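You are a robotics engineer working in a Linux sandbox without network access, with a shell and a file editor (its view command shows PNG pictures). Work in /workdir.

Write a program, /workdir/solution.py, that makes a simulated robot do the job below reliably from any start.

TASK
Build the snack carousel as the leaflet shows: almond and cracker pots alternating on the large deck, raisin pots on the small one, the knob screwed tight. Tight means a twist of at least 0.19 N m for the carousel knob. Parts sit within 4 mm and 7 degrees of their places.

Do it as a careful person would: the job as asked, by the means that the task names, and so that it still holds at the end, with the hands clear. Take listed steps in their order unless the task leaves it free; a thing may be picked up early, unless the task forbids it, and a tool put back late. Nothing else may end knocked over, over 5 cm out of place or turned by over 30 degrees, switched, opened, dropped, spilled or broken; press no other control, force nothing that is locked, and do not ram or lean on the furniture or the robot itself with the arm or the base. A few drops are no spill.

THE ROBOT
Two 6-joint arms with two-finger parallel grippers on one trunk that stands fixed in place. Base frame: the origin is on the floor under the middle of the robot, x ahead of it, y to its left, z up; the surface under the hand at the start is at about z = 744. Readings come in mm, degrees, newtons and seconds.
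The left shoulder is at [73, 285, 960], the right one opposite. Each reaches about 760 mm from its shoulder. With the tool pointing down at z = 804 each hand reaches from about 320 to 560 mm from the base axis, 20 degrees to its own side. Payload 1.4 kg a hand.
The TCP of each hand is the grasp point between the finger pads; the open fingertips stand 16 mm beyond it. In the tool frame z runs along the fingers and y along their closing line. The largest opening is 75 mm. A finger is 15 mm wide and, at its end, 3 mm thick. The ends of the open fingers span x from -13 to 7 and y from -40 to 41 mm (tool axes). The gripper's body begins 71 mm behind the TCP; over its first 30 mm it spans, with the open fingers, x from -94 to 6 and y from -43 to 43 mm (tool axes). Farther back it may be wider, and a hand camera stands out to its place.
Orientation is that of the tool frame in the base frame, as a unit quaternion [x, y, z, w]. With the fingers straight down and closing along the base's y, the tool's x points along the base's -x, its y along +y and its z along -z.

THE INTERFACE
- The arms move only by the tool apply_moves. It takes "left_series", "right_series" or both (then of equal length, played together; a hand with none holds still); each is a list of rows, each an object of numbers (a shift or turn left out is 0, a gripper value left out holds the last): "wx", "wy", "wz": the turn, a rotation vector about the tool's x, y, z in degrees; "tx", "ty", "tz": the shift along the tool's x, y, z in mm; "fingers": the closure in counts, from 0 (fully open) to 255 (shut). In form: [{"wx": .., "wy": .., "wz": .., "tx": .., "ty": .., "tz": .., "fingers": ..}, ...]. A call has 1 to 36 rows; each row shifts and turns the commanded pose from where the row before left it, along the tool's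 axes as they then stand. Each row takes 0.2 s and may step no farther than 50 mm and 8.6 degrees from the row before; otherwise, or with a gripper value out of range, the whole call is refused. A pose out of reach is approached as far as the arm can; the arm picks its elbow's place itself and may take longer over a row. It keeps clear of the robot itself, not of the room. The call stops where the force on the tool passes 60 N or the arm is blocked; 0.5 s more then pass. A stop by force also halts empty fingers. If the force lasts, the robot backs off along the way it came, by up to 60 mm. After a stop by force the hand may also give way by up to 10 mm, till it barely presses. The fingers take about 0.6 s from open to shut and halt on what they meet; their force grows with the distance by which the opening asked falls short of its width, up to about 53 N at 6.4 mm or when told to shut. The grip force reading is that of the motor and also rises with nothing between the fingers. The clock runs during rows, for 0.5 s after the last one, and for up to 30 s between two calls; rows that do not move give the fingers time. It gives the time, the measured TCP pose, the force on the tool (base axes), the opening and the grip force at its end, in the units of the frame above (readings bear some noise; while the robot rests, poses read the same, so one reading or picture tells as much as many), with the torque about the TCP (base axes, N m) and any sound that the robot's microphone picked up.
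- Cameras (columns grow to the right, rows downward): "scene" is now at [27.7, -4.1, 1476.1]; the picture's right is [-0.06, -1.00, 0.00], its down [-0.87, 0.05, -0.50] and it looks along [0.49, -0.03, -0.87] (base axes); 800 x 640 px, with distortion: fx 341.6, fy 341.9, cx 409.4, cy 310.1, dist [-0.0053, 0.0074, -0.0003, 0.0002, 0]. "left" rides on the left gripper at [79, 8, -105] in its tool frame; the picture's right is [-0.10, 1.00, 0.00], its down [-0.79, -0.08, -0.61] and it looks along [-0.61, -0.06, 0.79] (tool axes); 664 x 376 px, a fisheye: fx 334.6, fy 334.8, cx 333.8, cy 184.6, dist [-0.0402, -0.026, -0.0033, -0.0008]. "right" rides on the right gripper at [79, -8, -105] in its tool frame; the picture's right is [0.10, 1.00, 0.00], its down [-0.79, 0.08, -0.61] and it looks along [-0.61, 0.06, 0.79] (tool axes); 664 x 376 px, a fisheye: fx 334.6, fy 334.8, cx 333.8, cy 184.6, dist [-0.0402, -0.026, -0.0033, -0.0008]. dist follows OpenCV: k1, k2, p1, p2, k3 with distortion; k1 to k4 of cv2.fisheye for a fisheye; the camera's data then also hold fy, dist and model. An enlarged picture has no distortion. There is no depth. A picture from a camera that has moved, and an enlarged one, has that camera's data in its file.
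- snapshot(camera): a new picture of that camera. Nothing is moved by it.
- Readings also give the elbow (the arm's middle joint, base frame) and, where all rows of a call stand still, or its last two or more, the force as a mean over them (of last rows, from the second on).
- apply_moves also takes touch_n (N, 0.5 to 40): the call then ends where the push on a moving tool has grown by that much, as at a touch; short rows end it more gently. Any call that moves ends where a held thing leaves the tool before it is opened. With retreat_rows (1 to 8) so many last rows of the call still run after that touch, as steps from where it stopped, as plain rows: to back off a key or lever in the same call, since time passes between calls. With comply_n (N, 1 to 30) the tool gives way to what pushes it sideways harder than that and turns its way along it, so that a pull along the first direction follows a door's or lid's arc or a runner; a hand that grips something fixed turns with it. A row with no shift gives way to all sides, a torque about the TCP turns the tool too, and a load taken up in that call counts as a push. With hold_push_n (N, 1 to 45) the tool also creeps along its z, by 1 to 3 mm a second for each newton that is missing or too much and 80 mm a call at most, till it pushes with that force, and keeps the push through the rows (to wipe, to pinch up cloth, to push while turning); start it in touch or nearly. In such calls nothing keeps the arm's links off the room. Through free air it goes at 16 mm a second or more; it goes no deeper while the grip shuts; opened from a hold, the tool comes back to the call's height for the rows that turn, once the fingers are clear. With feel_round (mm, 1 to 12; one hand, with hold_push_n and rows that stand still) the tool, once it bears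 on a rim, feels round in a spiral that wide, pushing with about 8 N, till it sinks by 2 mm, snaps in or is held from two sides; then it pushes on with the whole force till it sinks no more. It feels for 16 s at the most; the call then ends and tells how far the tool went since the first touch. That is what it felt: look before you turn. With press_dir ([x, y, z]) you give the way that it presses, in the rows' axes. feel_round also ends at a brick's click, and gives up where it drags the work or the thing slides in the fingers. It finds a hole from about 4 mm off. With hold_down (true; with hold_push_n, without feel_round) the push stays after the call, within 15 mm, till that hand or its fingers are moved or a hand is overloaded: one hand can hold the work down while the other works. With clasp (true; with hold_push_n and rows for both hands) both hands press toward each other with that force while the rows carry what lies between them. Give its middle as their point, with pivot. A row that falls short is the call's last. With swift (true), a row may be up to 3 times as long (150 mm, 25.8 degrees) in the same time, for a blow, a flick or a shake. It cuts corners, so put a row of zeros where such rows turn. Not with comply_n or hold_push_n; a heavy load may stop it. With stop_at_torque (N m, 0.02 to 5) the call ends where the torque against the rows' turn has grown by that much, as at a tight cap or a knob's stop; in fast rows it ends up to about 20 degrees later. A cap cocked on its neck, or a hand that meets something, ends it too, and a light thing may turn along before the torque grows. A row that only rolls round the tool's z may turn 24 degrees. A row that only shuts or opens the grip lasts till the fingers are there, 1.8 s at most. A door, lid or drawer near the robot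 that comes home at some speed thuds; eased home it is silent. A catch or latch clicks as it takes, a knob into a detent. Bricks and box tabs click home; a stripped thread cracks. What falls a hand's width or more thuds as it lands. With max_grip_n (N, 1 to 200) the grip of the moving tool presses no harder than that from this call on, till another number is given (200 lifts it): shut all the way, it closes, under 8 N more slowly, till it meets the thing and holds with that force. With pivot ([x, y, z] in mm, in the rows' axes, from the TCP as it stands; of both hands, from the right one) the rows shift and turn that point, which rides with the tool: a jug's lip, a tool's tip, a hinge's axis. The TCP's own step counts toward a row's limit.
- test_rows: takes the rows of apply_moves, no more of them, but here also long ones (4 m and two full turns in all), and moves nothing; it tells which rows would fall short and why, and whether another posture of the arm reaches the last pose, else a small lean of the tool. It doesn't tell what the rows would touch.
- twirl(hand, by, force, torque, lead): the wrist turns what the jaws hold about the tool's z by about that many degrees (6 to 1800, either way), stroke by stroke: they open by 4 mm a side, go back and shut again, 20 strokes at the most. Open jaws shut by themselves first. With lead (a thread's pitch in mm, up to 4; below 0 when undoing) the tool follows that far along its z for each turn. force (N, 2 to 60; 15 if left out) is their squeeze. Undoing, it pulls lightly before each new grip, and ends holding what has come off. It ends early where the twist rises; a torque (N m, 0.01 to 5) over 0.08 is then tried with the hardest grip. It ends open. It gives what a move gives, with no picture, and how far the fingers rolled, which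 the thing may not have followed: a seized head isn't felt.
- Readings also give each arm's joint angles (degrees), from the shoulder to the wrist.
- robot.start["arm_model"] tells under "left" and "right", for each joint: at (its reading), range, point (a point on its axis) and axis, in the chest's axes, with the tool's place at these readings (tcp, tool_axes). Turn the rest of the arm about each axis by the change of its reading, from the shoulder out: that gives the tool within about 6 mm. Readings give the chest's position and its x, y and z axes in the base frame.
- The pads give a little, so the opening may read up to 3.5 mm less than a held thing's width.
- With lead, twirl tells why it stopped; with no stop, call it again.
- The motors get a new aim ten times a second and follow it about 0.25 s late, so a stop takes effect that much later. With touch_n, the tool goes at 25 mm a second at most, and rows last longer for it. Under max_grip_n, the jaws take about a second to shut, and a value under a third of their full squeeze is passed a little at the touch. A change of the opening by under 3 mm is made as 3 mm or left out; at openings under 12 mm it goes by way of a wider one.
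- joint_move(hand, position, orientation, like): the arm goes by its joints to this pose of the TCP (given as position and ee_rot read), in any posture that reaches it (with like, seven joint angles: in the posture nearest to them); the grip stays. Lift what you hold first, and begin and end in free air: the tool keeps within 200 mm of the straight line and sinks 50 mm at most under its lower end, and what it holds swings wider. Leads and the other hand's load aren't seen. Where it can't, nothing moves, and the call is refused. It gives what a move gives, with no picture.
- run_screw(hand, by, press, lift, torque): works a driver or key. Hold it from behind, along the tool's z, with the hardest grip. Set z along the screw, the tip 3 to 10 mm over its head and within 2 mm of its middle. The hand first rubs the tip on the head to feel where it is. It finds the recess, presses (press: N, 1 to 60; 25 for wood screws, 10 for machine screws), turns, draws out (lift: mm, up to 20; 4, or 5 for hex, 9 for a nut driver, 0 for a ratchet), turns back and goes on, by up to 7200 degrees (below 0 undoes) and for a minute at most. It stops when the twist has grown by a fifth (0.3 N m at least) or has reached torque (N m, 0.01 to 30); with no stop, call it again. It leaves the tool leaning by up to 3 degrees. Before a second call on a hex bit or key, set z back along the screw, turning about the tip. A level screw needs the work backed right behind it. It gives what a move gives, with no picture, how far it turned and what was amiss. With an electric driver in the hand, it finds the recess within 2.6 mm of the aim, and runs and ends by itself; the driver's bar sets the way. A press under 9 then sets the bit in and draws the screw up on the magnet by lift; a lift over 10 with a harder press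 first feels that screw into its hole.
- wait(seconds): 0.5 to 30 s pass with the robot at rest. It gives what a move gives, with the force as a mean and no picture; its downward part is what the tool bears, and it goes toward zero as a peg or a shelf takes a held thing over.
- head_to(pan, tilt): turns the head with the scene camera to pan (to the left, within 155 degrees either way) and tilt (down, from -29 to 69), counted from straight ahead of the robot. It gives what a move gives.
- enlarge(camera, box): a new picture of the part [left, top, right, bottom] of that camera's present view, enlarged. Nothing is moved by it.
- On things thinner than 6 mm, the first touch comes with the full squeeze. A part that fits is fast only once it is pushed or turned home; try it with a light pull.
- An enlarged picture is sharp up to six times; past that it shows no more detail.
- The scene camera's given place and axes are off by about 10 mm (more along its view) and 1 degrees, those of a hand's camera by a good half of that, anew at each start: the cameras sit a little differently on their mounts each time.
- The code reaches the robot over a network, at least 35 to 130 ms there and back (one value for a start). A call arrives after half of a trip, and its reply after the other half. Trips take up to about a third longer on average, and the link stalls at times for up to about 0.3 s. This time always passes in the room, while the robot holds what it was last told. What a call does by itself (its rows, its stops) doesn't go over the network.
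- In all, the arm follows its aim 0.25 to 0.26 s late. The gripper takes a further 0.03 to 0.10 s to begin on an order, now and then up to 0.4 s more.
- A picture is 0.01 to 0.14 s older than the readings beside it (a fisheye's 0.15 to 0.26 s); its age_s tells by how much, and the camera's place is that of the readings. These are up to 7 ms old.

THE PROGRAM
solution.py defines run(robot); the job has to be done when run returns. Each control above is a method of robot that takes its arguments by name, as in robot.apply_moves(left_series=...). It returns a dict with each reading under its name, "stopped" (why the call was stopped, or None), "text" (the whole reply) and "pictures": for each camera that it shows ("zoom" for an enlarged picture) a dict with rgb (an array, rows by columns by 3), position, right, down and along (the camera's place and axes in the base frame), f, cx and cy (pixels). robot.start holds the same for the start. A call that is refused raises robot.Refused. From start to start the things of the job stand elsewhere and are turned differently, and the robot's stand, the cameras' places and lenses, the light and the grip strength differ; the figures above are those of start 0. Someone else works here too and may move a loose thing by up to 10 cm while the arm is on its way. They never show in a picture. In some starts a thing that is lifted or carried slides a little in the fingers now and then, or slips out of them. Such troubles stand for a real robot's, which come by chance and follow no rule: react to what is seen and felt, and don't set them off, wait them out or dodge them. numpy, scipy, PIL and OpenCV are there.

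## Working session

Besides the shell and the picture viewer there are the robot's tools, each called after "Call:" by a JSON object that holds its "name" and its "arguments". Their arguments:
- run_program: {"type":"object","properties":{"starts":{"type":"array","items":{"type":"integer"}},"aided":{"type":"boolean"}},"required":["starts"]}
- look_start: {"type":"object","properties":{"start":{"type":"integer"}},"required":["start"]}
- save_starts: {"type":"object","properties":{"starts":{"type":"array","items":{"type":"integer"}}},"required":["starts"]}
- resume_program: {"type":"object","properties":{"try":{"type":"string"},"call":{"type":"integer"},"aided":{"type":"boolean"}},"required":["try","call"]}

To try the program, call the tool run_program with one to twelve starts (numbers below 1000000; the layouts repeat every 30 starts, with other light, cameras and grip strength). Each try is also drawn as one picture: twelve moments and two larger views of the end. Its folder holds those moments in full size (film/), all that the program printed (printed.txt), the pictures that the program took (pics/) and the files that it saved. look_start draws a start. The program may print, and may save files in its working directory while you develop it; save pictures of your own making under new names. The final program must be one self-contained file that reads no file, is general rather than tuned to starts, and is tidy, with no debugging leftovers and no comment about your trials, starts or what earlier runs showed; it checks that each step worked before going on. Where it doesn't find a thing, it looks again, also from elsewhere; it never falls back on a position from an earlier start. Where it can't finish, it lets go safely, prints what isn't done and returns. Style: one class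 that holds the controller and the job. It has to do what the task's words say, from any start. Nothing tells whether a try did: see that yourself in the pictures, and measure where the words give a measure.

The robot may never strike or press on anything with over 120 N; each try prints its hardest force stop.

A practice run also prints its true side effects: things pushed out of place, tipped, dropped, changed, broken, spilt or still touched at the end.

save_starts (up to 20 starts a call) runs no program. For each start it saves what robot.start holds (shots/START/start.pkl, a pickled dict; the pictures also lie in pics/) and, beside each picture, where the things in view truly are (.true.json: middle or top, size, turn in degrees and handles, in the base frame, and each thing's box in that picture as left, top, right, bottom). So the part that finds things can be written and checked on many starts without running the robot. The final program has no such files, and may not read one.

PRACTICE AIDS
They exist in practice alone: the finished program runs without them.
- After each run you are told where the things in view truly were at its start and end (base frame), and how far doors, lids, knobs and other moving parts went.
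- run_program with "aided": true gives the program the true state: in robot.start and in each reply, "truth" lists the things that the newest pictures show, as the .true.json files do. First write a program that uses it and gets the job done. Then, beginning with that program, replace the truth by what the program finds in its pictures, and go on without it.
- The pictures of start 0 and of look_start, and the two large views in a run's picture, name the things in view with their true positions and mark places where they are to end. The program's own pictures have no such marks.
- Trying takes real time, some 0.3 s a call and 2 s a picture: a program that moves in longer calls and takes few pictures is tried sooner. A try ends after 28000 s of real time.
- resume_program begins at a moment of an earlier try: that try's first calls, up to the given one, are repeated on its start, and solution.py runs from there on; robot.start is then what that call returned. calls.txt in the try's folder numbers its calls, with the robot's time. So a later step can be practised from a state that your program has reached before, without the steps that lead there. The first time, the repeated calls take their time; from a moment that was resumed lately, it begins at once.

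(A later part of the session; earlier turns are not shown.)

```bash
cd /workdir && ls && wc -l src/*.py solution.py
```

```text
armfit.py
ba.py
cmdlog.py
cols.pkl
cols.py
data.py
ed.py
ekftest.py
feet.pkl
findtest.py
fingerfit.py
fitall.py
fits.pkl
fits2.pkl
fits3.pkl
lg.sh
m.png
m2.png
mk.py
mock.py
mont.py
mounts.pkl
pics
plot.py
runs
shots
show.py
solution.py
src
start0
stats.py
t.py
t2.py
truths.py
   281 src/a_kin.py
   212 src/b_shapes.py
   245 src/c_view.py
   142 src/d_estimate.py
   284 src/e_plan.py
   183 src/f_find.py
   237 src/g_room.py
   590 src/w_job.py
    15 src/x1.py
    21 src/x2.py
    26 src/x3.py
    32 src/x4.py
    18 src/x5.py
    72 src/x6.py
     1 src/x7.py
     2 src/x_19.py
    33 src/x_common.py
    51 src/x_rec.py
    24 src/x_view.py
  2225 solution.py
  4694 total
```

```bash
cd /workdir && cat src/w_job.py
```

```text
# --------------------------------------------------------------------- job

PARKED = np.array([-15, -38, 92, 80, 90, 0.0])
BIAS_LIMITS = np.array([0.5, 0.8, 0.8, 3, 1.5, 1.5])
# Where to try a hole, outward and to the side, in steps. A part that lands on a rim slides outward by itself.
PECKS = np.array([(-0.4, 0), (-0.4, 0), (-1.5, 0), (-0.6, 1), (-0.6, -1), (1, 0), (-2, 1), (-2, -1)])
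LEAD_IN = 4.3  # How far the knob goes onto the stud before its thread begins.
GRIP_FORCES = {"large deck": 45, "small deck": 40, "bearing": 30, "knob": 40}
STEPS = ["bearing", "large deck", *["pot"] * 6, "long spacer", "small deck", *["pot"] * 3, "short spacer", "collar", "knob", "tight"]


def wrapped(degrees, period=360):
    return (degrees + period / 2) % period - period / 2


def bearing_of(vector):
    return np.degrees(np.arctan2(vector[..., 1], vector[..., 0]))


class CarouselBuilder:
    """Holds the robot's controller and builds the carousel with it."""

    def __init__(self, robot):
        self.robot = robot
        self.left, self.right = self.arms = [Arm(side, robot.start) for side in ("left", "right")]
        self.scene = None
        self.random = np.random.default_rng(0)

    # ---- moving

    def call(self, control, **arguments):
        try:
            reply = getattr(self.robot, control)(**arguments)
        except self.robot.Refused as refusal:
            raise Trouble(refusal) from refusal
        for arm in self.arms:
            if arm.side + "_position" in reply:
                arm.read(reply)
        return reply

    def play(self, arm, commands, opening=None, **options):
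        """Runs a row for each commanded pose, or several where it lies too far from the last."""
        poses = [pose for a, b in zip([arm.command, *commands], commands) for pose in line_of_poses(a, b, 49, 8.5)]
        for first in range(0, len(poses), 36):
            some = poses[first:first + 36]
            steps = difference(np.linalg.solve([arm.command, *some[:-1]], some), np.eye(4)).round(4).tolist()
            rows = [dict(zip(("tx", "ty", "tz", "wx", "wy", "wz"), step)) for step in steps]
            if opening is not None:
                rows[0]["fingers"] = round(255 * (1 - min(opening, 75) / 75))
            stopped = self.call("apply_moves", **{arm.side + "_series": rows}, **options)["stopped"]
            arm.command = arm.reading if stopped else some[-1]
            if stopped:
                raise Trouble(stopped)

    def steer(self, arm, tools, touching=False, press=0, **options):
        """Takes the tool through these poses. In free air, half of what it misses by is made up in the next move."""
        commands, expected = arm.commands(tools, press)
        self.play(arm, commands, **options)
        if not touching:
            arm.bias = np.clip(arm.bias + 0.5 * (expected - arm.angles), -BIAS_LIMITS, BIAS_LIMITS)
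        self.robot.misses.append((touching, len(tools), *difference(arm.tool, tools[-1]), *(arm.angles - expected), len(self.robot.log) - 1, arm.load))  #D

    def glide(self, arm, tool, step=10, **options):
        start = arm.tool
        self.steer(arm, paced(np.array([start, *line_of_poses(start, tool, step, 5)]), step, 5), **options)

    def settle(self, arm, tool, tolerance, rounds=4):
        for _ in range(rounds):
            if norm((arm.tool - tool)[:3, 3] * [1, 1, 0.6]) < tolerance:
                break
            self.steer(arm, [tool])

    def set_fingers(self, arm, opening, rows=3, **options):
        self.play(arm, [arm.command] * rows, opening, **options)

    def room(self, arm=None):
        """What this arm has to avoid. While parts are missing, anything may stand anywhere on the table."""
        scene, holder = self.scene, self.holder
        if holder and arm not in (holder, None):
            middles, radii = arm_balls(holder, holder.joints[None], hand_balls(holder, holder.width))
            return Room([*scene.parts, holder.carried], scene.furniture, balls=(middles[0], radii))
        unknown = [(frame(pos=[500, 0, TABLE]), np.array([900, 900, 70]))] if scene.missing() and not holder else []
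        return Room(scene.parts, scene.furniture, unknown)

    @property
    def holder(self):
        return next((arm for arm in self.arms if arm.held), None)

    def balls(self, arm, opening=None):
        balls = hand_balls(arm, arm.width if opening is None else opening)
        return np.vstack([balls, load_balls(arm.held)]) if arm.held else balls

    def travel(self, arm, joints, opening=None, margin=0):
        path = route(arm, self.room(arm), self.balls(arm, opening) + [0, 0, 0, margin], joints)
        if path is None:
            raise Trouble("there is no clear way for the arm")
        self.steer(arm, paced(arm.chain(path)[0], 20 if arm.held else 40, 7.3), opening=opening)

    def staging(self, arm, tool, direction, least, opening=None):
        """The nearest pose along this direction at which the hand is well clear of everything."""
        tools = shifted(tool, np.arange(least, least + 100, 10)[:, None] * direction)
        joints, leeway = arm.solve(tools)
        clearance = self.room().clearance(*arm_balls(arm, joints, self.balls(arm, opening)))
        return tools[np.argmax(np.minimum(clearance, 14) - 100 * np.cumsum(leeway < -1))]

    def come_to(self, arm, tool, direction, least, opening=None):
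        self.travel(arm, arm.solve(self.staging(arm, tool, direction, least, opening)[None])[0][0], opening)

    def park(self, but=None):
        for arm in self.arms:
            if arm is not but and norm(arm.joints - PARKED) > 12:
                self.travel(arm, PARKED)

    def clear_view(self):
        self.glide(self.left, frame(spin([0, 1, 0], 180), [230, 330, 990]), 30)
        for arm in self.right, self.left:
            self.steer(arm, paced(arm.chain(np.linspace(arm.joints, PARKED, 40))[0], 40, 7.3))

    # ---- looking

    def overhead_view(self):
        wide = View(self.robot.start["pictures"]["scene"])
        size = (wide.focal[0] * np.array([0.68, 0.544])).astype(int)
        corners = [np.clip(wide.middle + wide.focal * [x, y] - size / 2, 0, wide.size - size).astype(int)
                   for x, y in ((-0.62, 0.05), (0, 0.04), (0.62, 0.05))]
        return overhead([self.call("enlarge", camera="scene", box=np.r_[corner, corner + size].tolist())["pictures"]["zoom"]
                         for corner in corners])

    def hand_view(self, arm, zoom_at=None):
        self.call("wait", seconds=0.5)
        if zoom_at is None:
            picture = self.call("snapshot", camera=arm.side)["pictures"][arm.side]
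        else:
            wide = View(self.robot.start["pictures"][arm.side])
            corner = np.clip(wide.project(zoom_at, arm.tool @ arm.lens) - 150, [60, 0], wide.size - [360, 300]).astype(int)
            picture = self.call("enlarge", camera=arm.side, box=np.r_[corner, corner + 300].tolist())["pictures"]["zoom"]
        view = View(picture, arm)
        view.pose = arm.camera(view)[0]
        view.block_fingers()
        view.n = len(self.robot.log) - 1  #D
        return view

    def tour(self, arm, points, count, leans=(-25, 40), margin=0):
        """Views of these points from the hand's camera in different postures."""
        self.park(but=arm)
        pattern, views = View(self.robot.start["pictures"][arm.side], arm), []
        pattern.opening = 75
        pattern.block_fingers()
        for joints in outlooks(arm, self.room(), pattern, points, count, leans, self.random):
            with contextlib.suppress(Trouble):
                self.travel(arm, joints, 75, margin)
                views.append(self.hand_view(arm))
        return views

    def side_of_table(self, arm):
        """Points all over the part of the table that this arm works on."""
        ys = slice(-580, 61, 40) if arm is self.right else slice(0, 581, 40)
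        return carry(self.scene.furniture.pose, np.mgrid[-180:181:40, ys, 25:26].reshape(3, -1).T)

    def survey(self):
        """Finds the parts, their size and each arm's errors, from pictures taken in many postures."""
        self.call("head_to", pan=0, tilt=57)
        self.clear_view()
        views = [self.overhead_view()]
        scene = self.scene = Scene(views[0])
        post = np.array([scene.foot.on_axis(height) for height in range(0, 200, 20)])
        for arm, count in (self.left, 4), (self.right, 8):
            own = self.tour(arm, self.side_of_table(arm), count, margin=20) + self.tour(arm, post, 3, (35, 55), 20)
            arm.mount = fit_mount(own, arm.mount)[0]
            scene.estimate.enter(arm, Arm.SPREAD)
            for view in own:
                view.block_fingers()
            for _ in range(2):
                views += [view for view in sorted(own, key=lambda view: abs(view.angles[5]))
                          if view not in views and scene.observe(view, reaches=(5, 3, 2, 2), search=True)]
            print('calib', len(own), len(views), scene.scale)  #D
        views[0].pose = scene.head.pose
        scene.furniture = Furniture(views[0], scene.foot)
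        for pot in [part for part in scene.loose if part.kind in POTS]:
            scene.drop(pot)
        scene.last_seen.clear()
        for part in scene.search(views):
            scene.drop(part)
        scene.restart(self.arms, views)
        self.hunt(views)

    def hunt(self, views):
        """Searches for the missing parts: round where they were last seen, then everywhere, then at doubtful finds."""
        scene = self.scene
        for reach, count in (120, 4), (999, 7), (60, 3):
            for arm in self.arms:
                kinds = [kind for kind in scene.missing() if (kind in DECKS) == (arm is self.left)]
                places = np.reshape([scene.last_seen[kind] for kind in kinds if kind in scene.last_seen], (-1, 3))
                points = level_grid(TABLE + 25, 30).reshape(-1, 3)
                points = points[cdist(points[:, :2], places[:, :2]).min(1, initial=999) < reach]
                if kinds:
                    points = points if reach < 999 and len(points) else self.side_of_table(arm)
                    views += [view for view in self.tour(arm, points, count + len(places)) if scene.observe(view, search=True)]
            doubtful = scene.search(views) if scene.missing() else []
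            if not scene.missing() and (reach < 999 or not doubtful):
                return
            for part in doubtful if count > 3 else ():
                scene.drop(part)

    def look_again(self):
        """Checks where everything is, and searches for what is not there."""
        scene = self.scene
        self.park()
        view = self.overhead_view()
        view.carrier, view.pose = scene.head, scene.head.pose
        scene.follow_carousel(view)
        scene.observe(view)
        for part in scene.lost(view):
            scene.drop(part)
        self.hunt([view])

    def look(self, arm):
        """Takes a view from an empty hand, and forgets the loose parts that it shows to be gone."""
        view = self.hand_view(arm)
        if self.scene.observe(view, search=True):
            for part in self.scene.lost(view):
                print('   lost', part.kind, part.middle)  #D
                self.scene.drop(part)
        return view

    def confirm(self, arm, part, seat):
        """Checks, if need be from several sides, that a part that was let go sits at its seat."""
        scene, views = self.scene, [self.look(arm)]
        for bar in 0.6, 0.45:
            found = [Edges.of(view, part, 3, scene.parts) for view in views]
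            off = norm(part.pose[:3, 3] - seat().pose[:3, 3])
            print('   sits %.2f off %.1f tilt %.1f' % (support(found), off, part.tilt))  #D
            if support(found) > bar and off < 4 and part.tilt < 6:
                return
            if len(views) == 1:
                scene.estimate.loosen(part, [1, 1, 1, 2, 2, 4])
                points = np.vstack(list(part.rims()))
                views += [view for view in self.tour(arm, points, 3, (0, 45)) if scene.observe(view, search=True)]
        scene.drop(part)
        raise Trouble(f"the {part.kind} does not sit at its place")

    def watch(self, arm):
        """Views of what this arm holds, from the other hand's camera."""
        watcher, part, views = self.left if arm is self.right else self.right, arm.carried, []
        (middles,), radii = arm_balls(arm, arm.joints[None], hand_balls(arm, arm.width))
        for joints in vantages(watcher, self.room(watcher), part, arm.tool[:3, 1], 1 if part.kind in POTS else 2):
            with contextlib.suppress(Trouble):
                self.travel(watcher, joints, 75, 10)
                views.append(view := self.hand_view(watcher, part.middle - 25 * UP))
                nearer = norm(middles - view.eye) < norm(part.middle - view.eye)
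                view.block_balls(middles[nearer], radii[nearer] + 2)
        self.park(but=arm)
        return views

    def check_hold(self, arm, watched):
        """Measures where the held part is against the others; if watched, also with the other hand's camera."""
        scene, estimate = self.scene, self.scene.estimate
        own = self.hand_view(arm, arm.carried.middle if watched and arm.held.kind in (*WASHERS, "knob") else None)
        views = [*(self.watch(arm) if watched else []), own]
        if not any([scene.observe(view, [arm.carried], search=True) for view in views]) and watched:
            raise Trouble("the carousel is not where it was")
        for view in views:
            view.pose, view.slopes = view.carrier.camera(view)
        part = find_slide(arm.carried, arm.tool, views, scene.parts)
        modes = np.diag([1.5, 0.4, 1.5, 0.8, 3, 0.8]) @ np.kron(np.eye(2), arm.tool[:3, :3].T)
        estimate.enter_held(part, own, np.vstack([modes, np.r_[0, 0, 0, 4 * part.axis]]))
        seen = [estimate.observe(view, [part], scene.parts, (5, 3, 2, 2), search=True) for view in views]
        self.robot.held(self, views, part, arm, seen)  #D
        estimate.forget(part)
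        if any(seen):
            arm.held = part.at(inverse(arm.tool) @ part.pose)

    # ---- handling

    def take(self, arm, part, grip):
        scene, opening = self.scene, opening_for(part, 6)
        self.park(but=arm)
        self.come_to(arm, part.pose @ grip, way_out(part.pose @ grip), 40, opening)
        scene.estimate.loosen(part, [2, 2, 0, 0, 0, 0])
        missing = scene.missing()
        edges = Edges.of(self.look(arm), part, 3, scene.parts)
        if part in scene.loose and edges.share_in_view > 0.3 and support([edges]) < 0.42:
            scene.drop(part)
        if scene.missing() != missing:
            raise Trouble("something is not where it was")
        tool = part.pose @ grip
        self.glide(arm, shifted(tool, 22 * way_out(tool)))
        self.glide(arm, tool, 6)
        self.settle(arm, tool, 1.2, 2)
        self.set_fingers(arm, 0, 7, max_grip_n=GRIP_FORCES.get(part.kind, 22))
        print('  closed %.1f/%.1f' % (arm.width, part.girth), difference(arm.tool, tool)[:3])  #D
< truncated lines 292-314 >
...eld.axis) < 8:
                break
        return base.pose @ relative @ inverse(arm.held.pose), short.flat[costs.argmin()]

    def let_go(self, arm, direction):
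        arm.held = None
        self.steer(arm, [arm.tool] * 4, touching=True)
        self.set_fingers(arm, arm.width + 11)
        self.glide(arm, self.staging(arm, arm.tool, direction, 30))

    def set_down(self, arm, stop):
        tool, _ = self.hover(arm, stop, stop, 0)
        self.glide(arm, shifted(tool, -UP), 4, touching=True)
        self.scene.loose.append(stop)
        self.scene.enter(stop, 3)
        self.let_go(arm, way_out(tool))
        self.look(arm)
        if stop not in self.scene.loose:
            raise Trouble(f"the {stop.kind} did not stay where it was set down")

    def put_away(self, arm):
        """Sets the held part down wherever that is easiest."""
        stops, room = self.scene.stops(arm.held.kind), self.room()
        costs = [taking_costs(arm, room, stop, inverse(arm.held.pose)[None]).min() + stop.tilt / 20 for stop in stops]
        if not np.isfinite(costs).any():
            raise Trouble(f"there is no place to set the {arm.held.kind} down")
        self.set_down(arm, stops[np.argmin(costs)])

    def move_aside(self, parts):
        """Sets one of these parts down at a free spot: the first one that can be taken."""
        for part in parts:
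            stops = self.scene.stops(part.kind)
            if way := stops and Planner(self.arms, self.room(), stops).best([part]):
                self.take(*way[:3])
                return self.set_down(way[0], way[3])
        raise Trouble("what is in the way cannot be moved")

    def fetch(self, seat, entry):
        """Gets a part into a hand so that it can go to this seat. Gives the arm."""
        scene = self.scene
        for _ in range(7):
            parts = [part for part in scene.loose if part.kind == seat.kind]
            if not parts:
                raise Trouble(f"no {seat.kind} is in sight")
            if way := Planner(self.arms, self.room(), scene.stops(seat.kind), seat, entry).best(parts):
                arm, part, grip, target = way
                self.take(arm, part, grip)
                if target is seat:
                    return arm
                self.set_down(arm, target)
            else:
                others = [other for other in scene.loose if other not in parts and other.kind not in DECKS]
                self.move_aside(sorted(others, key=lambda other: min(other.distance(part.middle) for part in parts))[:3])
        raise Trouble(f"no grip on the {seat.kind} suits its seat")

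    def insert(self, arm, rim, enough, pecks, touching=False):
        """Lowers the held part at least so far past a rim, and tries beside it when it lands on the rim.
        Gives the tool's pose at the rim's height where it went in, or None."""
        outward = unit((rim[:3, 3] - arm.kinematics.base) * [1, 1, 0])
        for offset in pecks @ [outward, np.cross(UP, outward)]:
            above = shifted(rim, offset + 4 * UP)
            self.glide(arm, above, 4, touching=touching)
            if not touching:
                self.settle(arm, above, 1.0)
            self.glide(arm, shifted(rim, offset - 9 * UP), 3, touching=True)
            miss = (arm.tool - rim)[:3] @ arm.held.pose[:, 3]
            print('   peck', offset[:2], miss)  #D
            if miss[2] < -enough:
                return shifted(rim, miss * [1, 1, 0])
        return None

    def feel_in(self, arm):
        self.steer(arm, [arm.tool], touching=True)
        try:
            self.play(arm, [arm.command] * 3, hold_push_n=5, feel_round=2.5, press_dir=(-arm.tool[2, :3]).tolist())
        finally:
            arm.command = arm.reading

    # ---- the steps

    def thread(self, kind):
        """Puts a part on the post."""
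        scene, foot = self.scene, self.scene.foot
        while kind == "large deck" and (near := [part for part in scene.loose if part.kind not in DECKS and
                                                 norm((np.vstack(list(part.rims())) - foot.top)[:, :2]).min() < scene.sweep]):
            self.move_aside(near)
        seat = scene.next_seat(kind)
        entry, stud = foot.top[2] - seat.pose[2, 3], foot.height - foot.drums[1, 3]
        arm = self.holder or self.fetch(seat, entry)
        tool, short = self.hover(arm, foot, scene.next_seat(kind), entry)
        rim = self.insert(arm, shifted(tool, entry * UP), 3.5, 2 * PECKS)
        scene.estimate.loosen_together(scene.carousel, 0.5, 0)
        if rim is None:
            raise Trouble(f"the {kind} did not go over the stud")
        shoulder = self.insert(arm, shifted(rim, -stud * UP), 3.5, PECKS, touching=True)
        if shoulder is None:
            with contextlib.suppress(Trouble):
                self.feel_in(arm)
            print('   felt', (arm.tool - rim)[:3, 3])  #D
            if arm.tool[2, 3] > rim[2, 3] - stud - 4:
                raise Trouble(f"the {kind} did not go over the post")
        end = shifted(tool, (arm.tool - tool)[:3, 3] * [1, 1, 0] + short * UP)
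        for height in np.linspace(arm.tool[2, 3] - end[2, 3], 0, 2 + int(abs(arm.tool[2, 3] - end[2, 3]) / 25))[1:]:
            self.glide(arm, shifted(end, height * UP), 7, touching=True)
            print('   slide', (arm.tool - shifted(end, height * UP))[:3, 3], arm.force, 'short %.0f' % short)  #D
            if arm.tool[2, 3] > end[2, 3] + height + 15:
                break
        part = scene.next_seat(kind)
        part.pose[:3, :3] = spin(UP, bearing_of(arm.carried.pose[:3, 0]))
        on_foot = inverse(foot.pose) @ part.pose
        scene.stack.append(part)
        scene.estimate.enter(part, [0.3, 0.3, 0.4, 0.2, 0.2, 6 * (kind in DECKS)])
        scene.estimate.loosen_together(scene.carousel, 0.7, 0)
        self.let_go(arm, UP)
        self.confirm(arm, part, lambda: part.at(foot.pose @ on_foot))

    def ring_angles(self, deck):
        """For each of a deck's rings, how far round it is from the handiest place."""
        handy = bearing_of(self.right.kinematics.base - deck.middle)
        return wrapped(bearing_of(deck.drums[2:, :3] @ deck.pose[:3, :3].T) - handy)

    def turn_deck(self, arm, deck, degrees):
        """Turns a deck by the held pot that stands in one of its rings, as far as the arm can."""
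        scene, start = self.scene, arm.tool
        riders, pot, shares = scene.riders(deck), arm.carried.middle, np.linspace(-0.3, 1, 9)
        paths, costs = [np.tile(start, (len(shares), 1, 1))], np.zeros(len(shares))
        for angle in np.linspace(0, degrees, 2 + int(abs(degrees) / 5))[1:]:
            motion = turn_about(deck.middle, spin(UP, angle))
            tools = motion @ turn_about(pot, spin(UP, (shares - 1) * angle)) @ start
            room = Room([part.at(motion @ part.pose) if part in riders else part for part in scene.parts], scene.furniture)
            strains = np.maximum(costs, strain(arm, room, hand_balls(arm, arm.width + 10), tools, shifted(tools, 30 * UP)))
            if strains.min() > 6:
                break
            paths, costs = [*paths, tools], strains
        if len(paths) > 1:
            self.steer(arm, paced(np.array(paths)[:, costs.argmin()], 6, 6), touching=True)
            turned = bearing_of(arm.carried.middle - deck.middle) - bearing_of(pot - deck.middle)
            for part in riders:
                part.pose = turn_about(deck.middle, spin(UP, turned)) @ part.pose
            print('   turn %.0f of %.0f share %.1f' % (wrapped(turned), degrees, shares[costs.argmin()]), (arm.tool - paths[-1][costs.argmin()])[:3, 3])  #D

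    def place_pot(self):
        """Puts a pot into the handiest free ring of the top deck, and turns the deck on for the next one."""
        scene, deck = self.scene, self.scene.stack[-1]
        ring = min(scene.free_rings(deck), key=lambda ring: abs(self.ring_angles(deck)[ring]))
        entry = deck.drums[2, 3] - deck.drums[2, 2]
        arm = self.holder or self.fetch(scene.ring_seat(deck, ring), entry)
        scene.estimate.loosen_together(scene.riders(deck), 0, 2)
        tool, _ = self.hover(arm, deck, scene.ring_seat(deck, ring), entry)
        if self.insert(arm, shifted(tool, entry * UP), 0.6 * entry, 2 * PECKS[:5]) is None:
            raise Trouble("the pot did not go into its ring")
        angles, others = self.ring_angles(deck), [other for other in scene.free_rings(deck) if other != ring]
        if others:
            self.turn_deck(arm, deck, -min(angles[others], key=abs) * 0.8)
        elif deck.kind == "small deck":
            self.turn_deck(arm, deck, wrapped(self.ring_angles(scene.stack[2])[1] - angles[0], 120))
        pot = scene.ring_seat(deck, ring)
        scene.pots.append(pot)
        scene.estimate.enter(pot, [1, 1, 1, 2, 2, 0])
        scene.estimate.loosen_together(scene.carousel, 0.5, 0)
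        scene.estimate.loosen_together(scene.riders(deck), 0, 4)
        self.let_go(arm, UP)
        self.confirm(arm, pot, lambda: scene.ring_seat(deck, ring))

    def twist(self, arm, tool, degrees, pace, **options):
        """Turns the tool clockwise about the post, from this pose on."""
        angles = np.linspace(0, -degrees, 2 + int(abs(degrees) / 2))
        self.steer(arm, paced(turn_about(self.scene.foot.top, spin(UP, angles)) @ tool, 10, pace), **options)

    def start_knob(self):
        """Sets the knob on the stud and gives it a first turn."""
        scene, foot = self.scene, self.scene.foot
        knob = Part("knob", frame(pos=foot.top - LEAD_IN * UP), scene.scale)
        arm = self.holder or self.fetch(knob, LEAD_IN)
        tool, _ = self.hover(arm, foot, knob, LEAD_IN)
        if self.insert(arm, shifted(tool, LEAD_IN * UP), LEAD_IN / 2, 1.5 * PECKS) is None:
            raise Trouble("the knob did not go onto the stud")
        knob, start = arm.carried, arm.tool
        grip, degrees = longest_stroke(arm, self.room(), knob, inverse(arm.held.pose)[None])
        back = wrapped(turn_of((knob.pose @ grip @ inverse(start))[:3, :3])[2])
        print('   first', back, degrees)  #D
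        self.twist(arm, shifted(start, -3 * UP), -back, 6, touching=True)
        self.twist(arm, shifted(knob.pose @ grip, -6 * UP), degrees, 6, touching=True)
        print('   sank', arm.carried.top - knob.top, arm.torque, arm.force)  #D
        knob.pose = frame(pos=[*foot.top[:2], arm.carried.pose[2, 3]])
        scene.stack.append(knob)
        scene.estimate.enter(knob, [0.5, 0.5, 1, 2, 2, 0])
        self.let_go(arm, UP)

    def tighten_knob(self):
        scene, foot, knob = self.scene, self.scene.foot, self.scene.stack[-1]
        room = Room([part for part in scene.parts if part is not knob], scene.furniture)
        grips = np.array([grip_on(knob, lean, *HOLDS["knob"][0][:2]) for lean in range(-70, 31, 5)])
        arm, (grip, degrees) = max(((arm, longest_stroke(arm, room, knob, grips)) for arm in self.arms), key=lambda way: way[1][1])
        print('   strokes', arm.side, degrees, angle_between(grip[:3, 2], -UP))  #D
        opening = opening_for(knob, 9)

        def tool(turned):
            return frame(spin(UP, -turned), knob.pose[:3, 3]) @ grip

        def look():
            scene.estimate.loosen(knob, [0, 0, 0.4, 0.2, 0.2, 0])
            scene.estimate.loosen_together(scene.carousel, 0.4, 0)
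            scene.observe(self.hand_view(arm), search=True)

        self.park(but=arm)
        self.come_to(arm, tool(degrees), way_out(tool(degrees)), 25, opening)
        self.glide(arm, tool(degrees), 6)
        turned, stops = degrees, 0
        for stroke in range(int(3600 / degrees)):
            if stroke % 3 == 0:
                look()
            self.twist(arm, tool(turned), -turned, 7.3)
            if stroke % 3 == 0:
                look()
            self.settle(arm, tool(0), 1.0, 1)
            self.set_fingers(arm, 0, 5, max_grip_n=50)
            gap = knob.pose[2, 3] - foot.on_axis(foot.drums[1, 3])[2]
            press = 20 if gap < 4.5 else 6 if stroke > 1 else 2
            self.steer(arm, [tool(0)] * (1 + press // 3), touching=True, press=press)
            start, stopped = arm.tool, None
            print('   pressed', press, difference(arm.tool, tool(0)), arm.torque * 100, arm.force)  #D
            try:
                self.twist(arm, tool(0), degrees, 4 if press > 10 else 7, touching=True, press=press, stop_at_torque=0.35)
            except Trouble as trouble:
                stopped = trouble
            turned = -turn_of((arm.tool @ inverse(start))[:3, :3])[2]
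            print('   stroke %d gap %.1f w %.1f turned %.0f' % (stroke, gap, arm.width, turned), difference(arm.tool, tool(turned)), (arm.torque * 100), arm.force, str(stopped)[30:50])  #D
            if stopped and press > 10:
                stops += 1
                arm.load = 0
                self.steer(arm, [tool(turned - 4)] * 7, touching=True, press=press)
                for extra in range(-2, 14, 2):
                    self.steer(arm, [tool(turned + extra)], touching=True, press=press)
                    print('      extra', extra, difference(arm.tool, tool(turned)), arm.torque * 100, arm.force)  #D
                    if arm.torque[2] > 0.5 + 0.2 * stops:
                        break
            self.steer(arm, [tool(turned)] * (1 + press // 3), touching=True)
            self.set_fingers(arm, opening)
            knob.pose = shifted(knob.pose, -turned / 360 * 1.5 * UP)
            if stops == 2:
                break
        self.glide(arm, self.staging(arm, arm.tool, way_out(arm.tool), 25))
        self.park()

    def recover(self, keep_hold):
        """After a mishap: gets the hands clear and looks where everything is."""
        for arm in self.arms:
            if arm.held and abs(arm.width + 1 - arm.held.girth) > 4:
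                self.scene.last_seen[arm.held.kind] = arm.tool[:3, 3]
                arm.held, arm.load = None, 0
            if norm(arm.joints - PARKED) > 12:
                if not arm.held:
                    self.set_fingers(arm, arm.width + 11)
                self.glide(arm, self.staging(arm, arm.tool, UP, 20))
        self.park(but=self.holder)
        if self.holder and not keep_hold:
            self.put_away(self.holder)
        if not self.holder:
            self.look_again()

    def build(self):
        self.survey()
        for step in STEPS:
            for attempt in range(6):
                print('STEP', step, attempt, 'call', len(self.robot.log) - 1, 't', self.robot.t); self.robot.keep(self)  #D
                try:
                    if attempt or self.scene.missing():
                        self.recover(attempt % 2)
                    {"pot": self.place_pot, "knob": self.start_knob, "tight": self.tighten_knob}.get(step, lambda: self.thread(step))()
                    break
                except Trouble as trouble:
                    print('TROUBLE', trouble)  #D
            else:
                return
```

Call:
{"name": "run_program", "arguments": {"starts": [0,19,10,5]}}

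```text
start 0: the program ran to its end; ended at 1212 s after 651 calls; force stops 0; side effects: carousel high is still touched; picture: runs/018_start0/film.png
truly, at the start (base frame, mm): thrust bearing middle [370.0, -185.0, 758.0], turned -45.0 degrees; large deck middle [369.0, 238.0, 771.0], turned 172.0 degrees; almond pot middle [549.0, -137.0, 781.0], turned -126.0 degrees; cracker pot middle [531.0, -228.0, 781.0], turned 44.0 degrees; almond pot middle [390.0, -403.0, 781.0], turned 57.0 degrees; cracker pot middle [600.0, -303.0, 773.0], turned 165.0 degrees; almond pot middle [462.0, -233.0, 781.0], turned -116.0 degrees; cracker pot middle [426.0, -97.0, 776.0], turned -88.0 degrees; long spacer middle [394.0, -238.0, 772.0], turned -86.0 degrees; small deck middle [516.0, 486.0, 769.0], turned -49.0 degrees; raisin pot middle [553.0, -380.0, 775.0], turned 156.0 degrees; raisin pot middle [462.0, -313.0, 775.0], turned 91.0 degrees; raisin pot middle [466.0, -454.0, 775.0], turned -56.0 degrees; short spacer middle [347.0, -49.0, 753.0], turned 43.0 degrees; brass collar middle [393.0, -463.0, 757.0], turned 157.0 degrees; carousel knob middle [553.0, -473.0, 772.0], turned 112.0 degrees
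truly, at the end (base frame, mm): large deck middle [535.0, -47.0, 795.0], turned -59.0 degrees; almond pot middle [537.0, -108.0, 810.0], turned 161.0 degrees; cracker pot middle [486.0, -77.0, 810.0], turned 89.0 degrees; almond pot middle [481.0, -15.0, 810.0], turned -119.0 degrees; cracker pot middle [535.0, 20.0, 813.0], turned 69.0 degrees; almond pot middle [592.0, -13.0, 813.0], turned 29.0 degrees; cracker pot middle [594.0, -80.0, 813.0], turned -177.0 degrees; long spacer middle [536.0, -46.0, 832.0], turned 144.0 degrees; small deck middle [498.0, 23.0, 914.0], turned -112.0 degrees; raisin pot middle [553.0, -382.0, 775.0], turned 155.0 degrees; raisin pot middle [462.0, -315.0, 775.0], turned 91.0 degrees; raisin pot middle [465.0, -456.0, 775.0], turned -56.0 degrees; short spacer middle [347.0, -49.0, 753.0], turned 43.0 degrees; brass collar middle [393.0, -465.0, 757.0], turned 157.0 degrees; carousel knob middle [553.0, -475.0, 772.0], turned 111.0 degrees; marble foot middle [535.0, -46.0, 833.0], turned -96.0 degrees
.] 
  find small deck 0.77/0
  find small deck 0.77/0*
 plan left small deck [559. 510. 756.] tilt 0 lean -30 hold 1 cost 4.8 take 4.1 stops 0 seat
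   see 611 + small deck 0.60/0.78 [-1.7 -5.8  0.2] 
  closed 28.9/28.6 [10.   2.6 -6.6]
   see 624 - raisin pot 0.00/0.00 [ 0.  0. -0.] low 0.19 almond pot
   see 627 - raisin pot 0.00/0.00 [ 0.  0. -0.] low 0.09 cracker pot
   see 621 + foot 0.03/0.02 [-0.1 -0.5 -0. ] 
   hold 624+0.65/0.9 627-0.38/0.9 621-0.41/0.8 [-5.2  0.   1.6] [ 0.5 10.   1. ]
   see 635 - raisin pot 0.00/0.00 [0. 0. 0.] low 0.17 cracker pot
   see 638 - raisin pot 0.00/0.00 [ 0.  0. -0.] low 0.12 almond pot
   see 632 - foot 0.00/0.00 [0. 0. 0.] 
TROUBLE the carousel is not where it was
STEP small deck 5 call 639 t 1191.2
   see 647 - raisin pot 0.00/0.00 [0. 0. 0.] low 0.13 almond pot
   see 650 - raisin pot 0.00/0.00 [-0.  0. -0.] low 0.13 almond pot
   see 644 - foot 0.00/0.00 [ 0. -0. -0.] 
TROUBLE the carousel is not where it was





























































































































































































































































































































































































































































































































































































































































































































































































































































































































































































































































































































































































































































































































































































































































































































































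END t 1212.2 real 2044 cpu 384

start 19: the program ran to its end; ended at 1598 s after 863 calls; force stops 0; side effects: none; picture: runs/018_start19/film.png
truly, at the start (base frame, mm): thrust bearing middle [387.0, -204.0, 751.0], turned -80.0 degrees; large deck middle [352.0, 250.0, 765.0], turned -93.0 degrees; almond pot middle [497.0, -280.0, 777.0], turned -10.0 degrees; cracker pot middle [579.0, -255.0, 777.0], turned 20.0 degrees; almond pot middle [581.0, -425.0, 777.0], turned 130.0 degrees; cracker pot middle [591.0, -323.0, 777.0], turned 36.0 degrees; almond pot middle [388.0, -385.0, 777.0], turned -61.0 degrees; cracker pot middle [463.0, -191.0, 777.0], turned -150.0 degrees; long spacer middle [401.0, -287.0, 766.0], turned -80.0 degrees; small deck middle [421.0, 462.0, 763.0], turned -30.0 degrees; raisin pot middle [622.0, -514.0, 769.0], turned -107.0 degrees; raisin pot middle [491.0, -356.0, 769.0], turned -70.0 degrees; raisin pot middle [455.0, -491.0, 769.0], turned -171.0 degrees; short spacer middle [515.0, -151.0, 754.0], turned 135.0 degrees; brass collar middle [475.0, -427.0, 750.0], turned 31.0 degrees; carousel knob middle [554.0, -491.0, 766.0], turned 56.0 degrees
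truly, at the end (base frame, mm): large deck middle [463.0, -23.0, 792.0], turned 62.0 degrees; cracker pot middle [397.0, 13.0, 812.0], turned 160.0 degrees; almond pot middle [399.0, -62.0, 812.0], turned -168.0 degrees; cracker pot middle [465.0, -97.0, 812.0], turned 134.0 degrees; almond pot middle [459.0, 52.0, 812.0], turned 24.0 degrees; cracker pot middle [525.0, 18.0, 812.0], turned 74.0 degrees; small deck middle [463.0, -23.0, 873.0], turned 9.0 degrees; raisin pot middle [413.0, -3.0, 888.0], turned -72.0 degrees; raisin pot middle [504.0, 9.0, 888.0], turned 115.0 degrees; raisin pot middle [472.0, -76.0, 888.0], turned -80.0 degrees; short spacer middle [463.0, -23.0, 901.0], turned 150.0 degrees; brass collar middle [463.0, -24.0, 916.0], turned 124.0 degrees; carousel knob middle [463.0, -24.0, 944.0], turned 149.0 degrees
   9.] [-0.7  0.5 16.6]
   !! call 850 stopped in row 3 (left hand): the torque grew by the amount asked; the commanded pose is n [453.0, -33.4, 958.8] [202.5, -331.8, 1156.1] 1580.3
   stroke 18 gap 3.6 w 39.8 turned 5 [-3.   3.  -4.3  0.6 -0.7 -0.2] [  6. -19. -19.] [-2.   6.4  0.8] the torque grew by t
      extra -2 [-4.8  1.7 -9.2  0.6  1.6  2.4] [ 1.  1. 32.] [-0.6 -1.3 18.2]
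      extra 0 [-5.1  2.3 -9.8  0.8  1.7  0.3] [  3. -21.  27.] [-2.1 -0.4 16.6]
      extra 2 [ -5.2   2.3 -10.    0.5   1.2  -1.3] [41. 29. 77.] [ 0.3 -4.  18.7]
      extra 4 [ -5.4   2.9 -10.4   0.3   1.2  -2.8] [28. 18. 84.] [-0.4 -3.2 17.9]
      extra 6 [ -6.    3.1 -11.1   0.4   1.3  -5. ] [21.  3. 76.] [-0.4 -3.4 17.6]
      extra 8 [ -5.8   3.1 -11.4   0.3   0.9  -6.4] [ -6. -18.  42.] [-0.3 -1.8 17.5]
      extra 10 [ -5.9   3.6 -12.   -0.    1.2  -8.7] [ 9. -1. 62.] [-1.1 -2.7 17. ]
      extra 12 [ -5.8   3.8 -12.4  -0.1   1.3 -10.2] [ 9. -4. 71.] [-0.5 -3.1 17.7]





























































































































































































































































































































































































































































































































































































































































































































































































































































































































































































































































































































































































































































































































































































































































































































































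END t 1598.2 real 3577 cpu 116

start 10: the program ran to its end; ended at 1549 s after 933 calls; force stops 0; side effects: none; picture: runs/018_start10/film.png
truly, at the start (base frame, mm): thrust bearing middle [507.0, -177.0, 750.0], turned -40.0 degrees; large deck middle [559.0, 173.0, 762.0], turned 176.0 degrees; almond pot middle [667.0, -141.0, 769.0], turned -49.0 degrees; cracker pot middle [564.0, -395.0, 773.0], turned 36.0 degrees; almond pot middle [657.0, -418.0, 773.0], turned 120.0 degrees; cracker pot middle [657.0, -344.0, 773.0], turned 80.0 degrees; almond pot middle [482.0, -98.0, 764.0], turned -12.0 degrees; cracker pot middle [588.0, -194.0, 773.0], turned -160.0 degrees; long spacer middle [500.0, -384.0, 763.0], turned 156.0 degrees; small deck middle [600.0, 453.0, 761.0], turned -154.0 degrees; raisin pot middle [698.0, -554.0, 757.0], turned -50.0 degrees; raisin pot middle [574.0, -296.0, 766.0], turned 156.0 degrees; raisin pot middle [438.0, -457.0, 754.0], turned -90.0 degrees; short spacer middle [520.0, -318.0, 753.0], turned -65.0 degrees; brass collar middle [484.0, -511.0, 747.0], turned 170.0 degrees; carousel knob middle [547.0, -497.0, 763.0], turned 68.0 degrees
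truly, at the end (base frame, mm): thrust bearing middle [507.0, -177.0, 750.0], turned -40.0 degrees; large deck middle [559.0, 173.0, 762.0], turned 176.0 degrees; almond pot middle [667.0, -141.0, 769.0], turned -49.0 degrees; cracker pot middle [564.0, -395.0, 773.0], turned 36.0 degrees; almond pot middle [657.0, -418.0, 773.0], turned 120.0 degrees; cracker pot middle [657.0, -344.0, 773.0], turned 80.0 degrees; almond pot middle [597.0, -214.0, 773.0], turned 72.0 degrees; cracker pot middle [459.0, 37.0, 764.0], turned -130.0 degrees; long spacer middle [500.0, -384.0, 763.0], turned 156.0 degrees; small deck middle [600.0, 453.0, 761.0], turned -154.0 degrees; raisin pot middle [698.0, -554.0, 757.0], turned -50.0 degrees; raisin pot middle [574.0, -296.0, 766.0], turned 156.0 degrees; raisin pot middle [438.0, -457.0, 754.0], turned -90.0 degrees; short spacer middle [520.0, -318.0, 753.0], turned -65.0 degrees; brass collar middle [484.0, -511.0, 747.0], turned 170.0 degrees; carousel knob middle [547.0, -497.0, 763.0], turned 68.0 degrees
raisin pot 0.89/0.94 [ 0.6 -0.1 -0.3] 
   hold 889+0.77/0.6 [-1.1  0.2  1.9] [-0.3 -0.8  0. ]
   see 895 + almond pot 0.78/0.99 [10.1 -1.2  0.3] 
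 plan right almond pot [ 600. -211.  777.] tilt 0 lean -25 hold 0 cost 7.5 take 2.1 stops 1 (array([ 460., -100.,  769.]), array([0., 0., 1.]))
   see 898 + almond pot 0.80/0.98 [-0.6  0.4  0.4] 
  closed 44.8/45.9 [5.5 0.8 7.3]
   see 908 + bearing 0.86/1.00 [-0.1 -0.1 -0.3] 
   hold 908+0.79/0.7 [-0.9  0.1  1.5] [ 0.1 -0.3 -0. ]
   see 914 + almond pot 0.79/1.00 [-0.1 -0.8  0.1] 
 plan right almond pot [ 460. -101.  769.] tilt 0 lean -25 hold 0 cost 7.4 take 1.9 stops 1 (array([ 590., -210.,  777.]), array([0., 0., 1.]))
   see 917 + almond pot 0.77/1.00 [-0.2 -0.2 -0.1] 
  closed 44.8/45.9 [ 0.8 -1.   0.7]
   see 927 + raisin pot 0.90/0.93 [ 0.4 -0.4 -0.4] 
   hold 927+0.79/0.6 [-1.2  0.2  2.7] [-0.3 -1.1 -0. ]
   see 933 + almond pot 0.75/0.98 [ 4.8 -0.9  0.1] 
TROUBLE no grip on the bearing suits its seat





























































































































































































































































































































































































































































































































































































































































































































































































































































































































































































































































































































































































































































































































































































































































































































































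END t 1548.7 real 1886 cpu 260

start 5: the program ran to its end; ended at 1451 s after 761 calls; force stops 0; side effects: none; picture: runs/018_start5/film.png
truly, at the start (base frame, mm): thrust bearing middle [346.0, -147.0, 751.0], turned 12.0 degrees; large deck middle [470.0, 222.0, 765.0], turned -89.0 degrees; almond pot middle [508.0, -178.0, 776.0], turned -7.0 degrees; cracker pot middle [499.0, -257.0, 776.0], turned 33.0 degrees; almond pot middle [301.0, -251.0, 772.0], turned 15.0 degrees; cracker pot middle [538.0, -366.0, 772.0], turned -103.0 degrees; almond pot middle [425.0, -249.0, 776.0], turned -127.0 degrees; cracker pot middle [434.0, -170.0, 776.0], turned -167.0 degrees; long spacer middle [507.0, -114.0, 747.0], turned -26.0 degrees; small deck middle [433.0, 466.0, 763.0], turned -99.0 degrees; raisin pot middle [482.0, -514.0, 768.0], turned -139.0 degrees; raisin pot middle [458.0, -337.0, 768.0], turned -36.0 degrees; raisin pot middle [418.0, -438.0, 768.0], turned 141.0 degrees; short spacer middle [415.0, -100.0, 745.0], turned 175.0 degrees; brass collar middle [293.0, -408.0, 747.0], turned -97.0 degrees; carousel knob middle [340.0, -560.0, 756.0], turned 133.0 degrees
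truly, at the end (base frame, mm): large deck middle [460.0, -6.0, 790.0], turned -129.0 degrees; almond pot middle [394.0, -33.0, 810.0], turned -52.0 degrees; almond pot middle [471.0, 64.0, 810.0], turned -49.0 degrees; cracker pot middle [450.0, -78.0, 810.0], turned 4.0 degrees; almond pot middle [516.0, -53.0, 809.0], turned 168.0 degrees; cracker pot middle [405.0, 37.0, 810.0], turned -74.0 degrees; small deck middle [460.0, -7.0, 868.0], turned 142.0 degrees; raisin pot middle [410.0, -1.0, 882.0], turned 11.0 degrees; raisin pot middle [491.0, 33.0, 882.0], turned 87.0 degrees; raisin pot middle [480.0, -55.0, 882.0], turned -99.0 degrees; short spacer middle [459.0, -7.0, 895.0], turned -126.0 degrees; brass collar middle [460.0, -7.0, 909.0], turned 96.0 degrees; carousel knob middle [459.0, -6.0, 936.0], turned -15.0 degrees
.2  1.8 -0.6] [ 15.  -6. -22.] [-1.7  4.  20.3]
   !! call 748 stopped in row 5 (left hand): the torque grew by the amount asked; the commanded pose is n [452.1, -3.7, 939.2] [224.4, -338.6, 1166.0] 1433.1
   stroke 17 gap 2.5 w 38.0 turned 10 [-3.6  6.7 -1.3  2.9 -1.3 -0.6] [ 14. -28. -10.] [-1.1  5.4  0.2] the torque grew by t
      extra -2 [-4.1  0.5 -6.7  1.9  1.1  1.1] [32.  1. 47.] [ 0.1 -1.9 18.8]
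      extra 0 [-4.9  1.6 -7.   2.1  0.9 -0.7] [28. -1. 43.] [-0.7 -1.4 17.7]
      extra 2 [-5.2  2.7 -7.   2.   0.8 -2.6] [ 32. -10.  45.] [-0.8 -2.  18.1]
      extra 4 [-5.2  3.5 -7.1  2.3  0.6 -4. ] [ 14. -12.  45.] [-1.6 -0.8 17.6]
      extra 6 [-4.9  5.1 -7.3  2.3  0.8 -5.9] [ 16. -21.  56.] [-0.2 -1.  17.1]
      extra 8 [-4.8  6.3 -7.2  2.3  0.6 -7.7] [23. -8. 67.] [ 0.5 -3.  17.3]
      extra 10 [-5.8  5.9 -7.4  2.3  0.7 -9.6] [12.  3. 60.] [-0.2 -1.8 18. ]
      extra 12 [ -4.8   7.8  -7.6   2.3   0.6 -11.2] [  5. -11.  53.] [-0.4 -0.9 18.3]





























































































































































































































































































































































































































































































































































































































































































































































































































































































































































































































































































































































































































































































































































































































































































































































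END t 1450.6 real 3278 cpu 109
```

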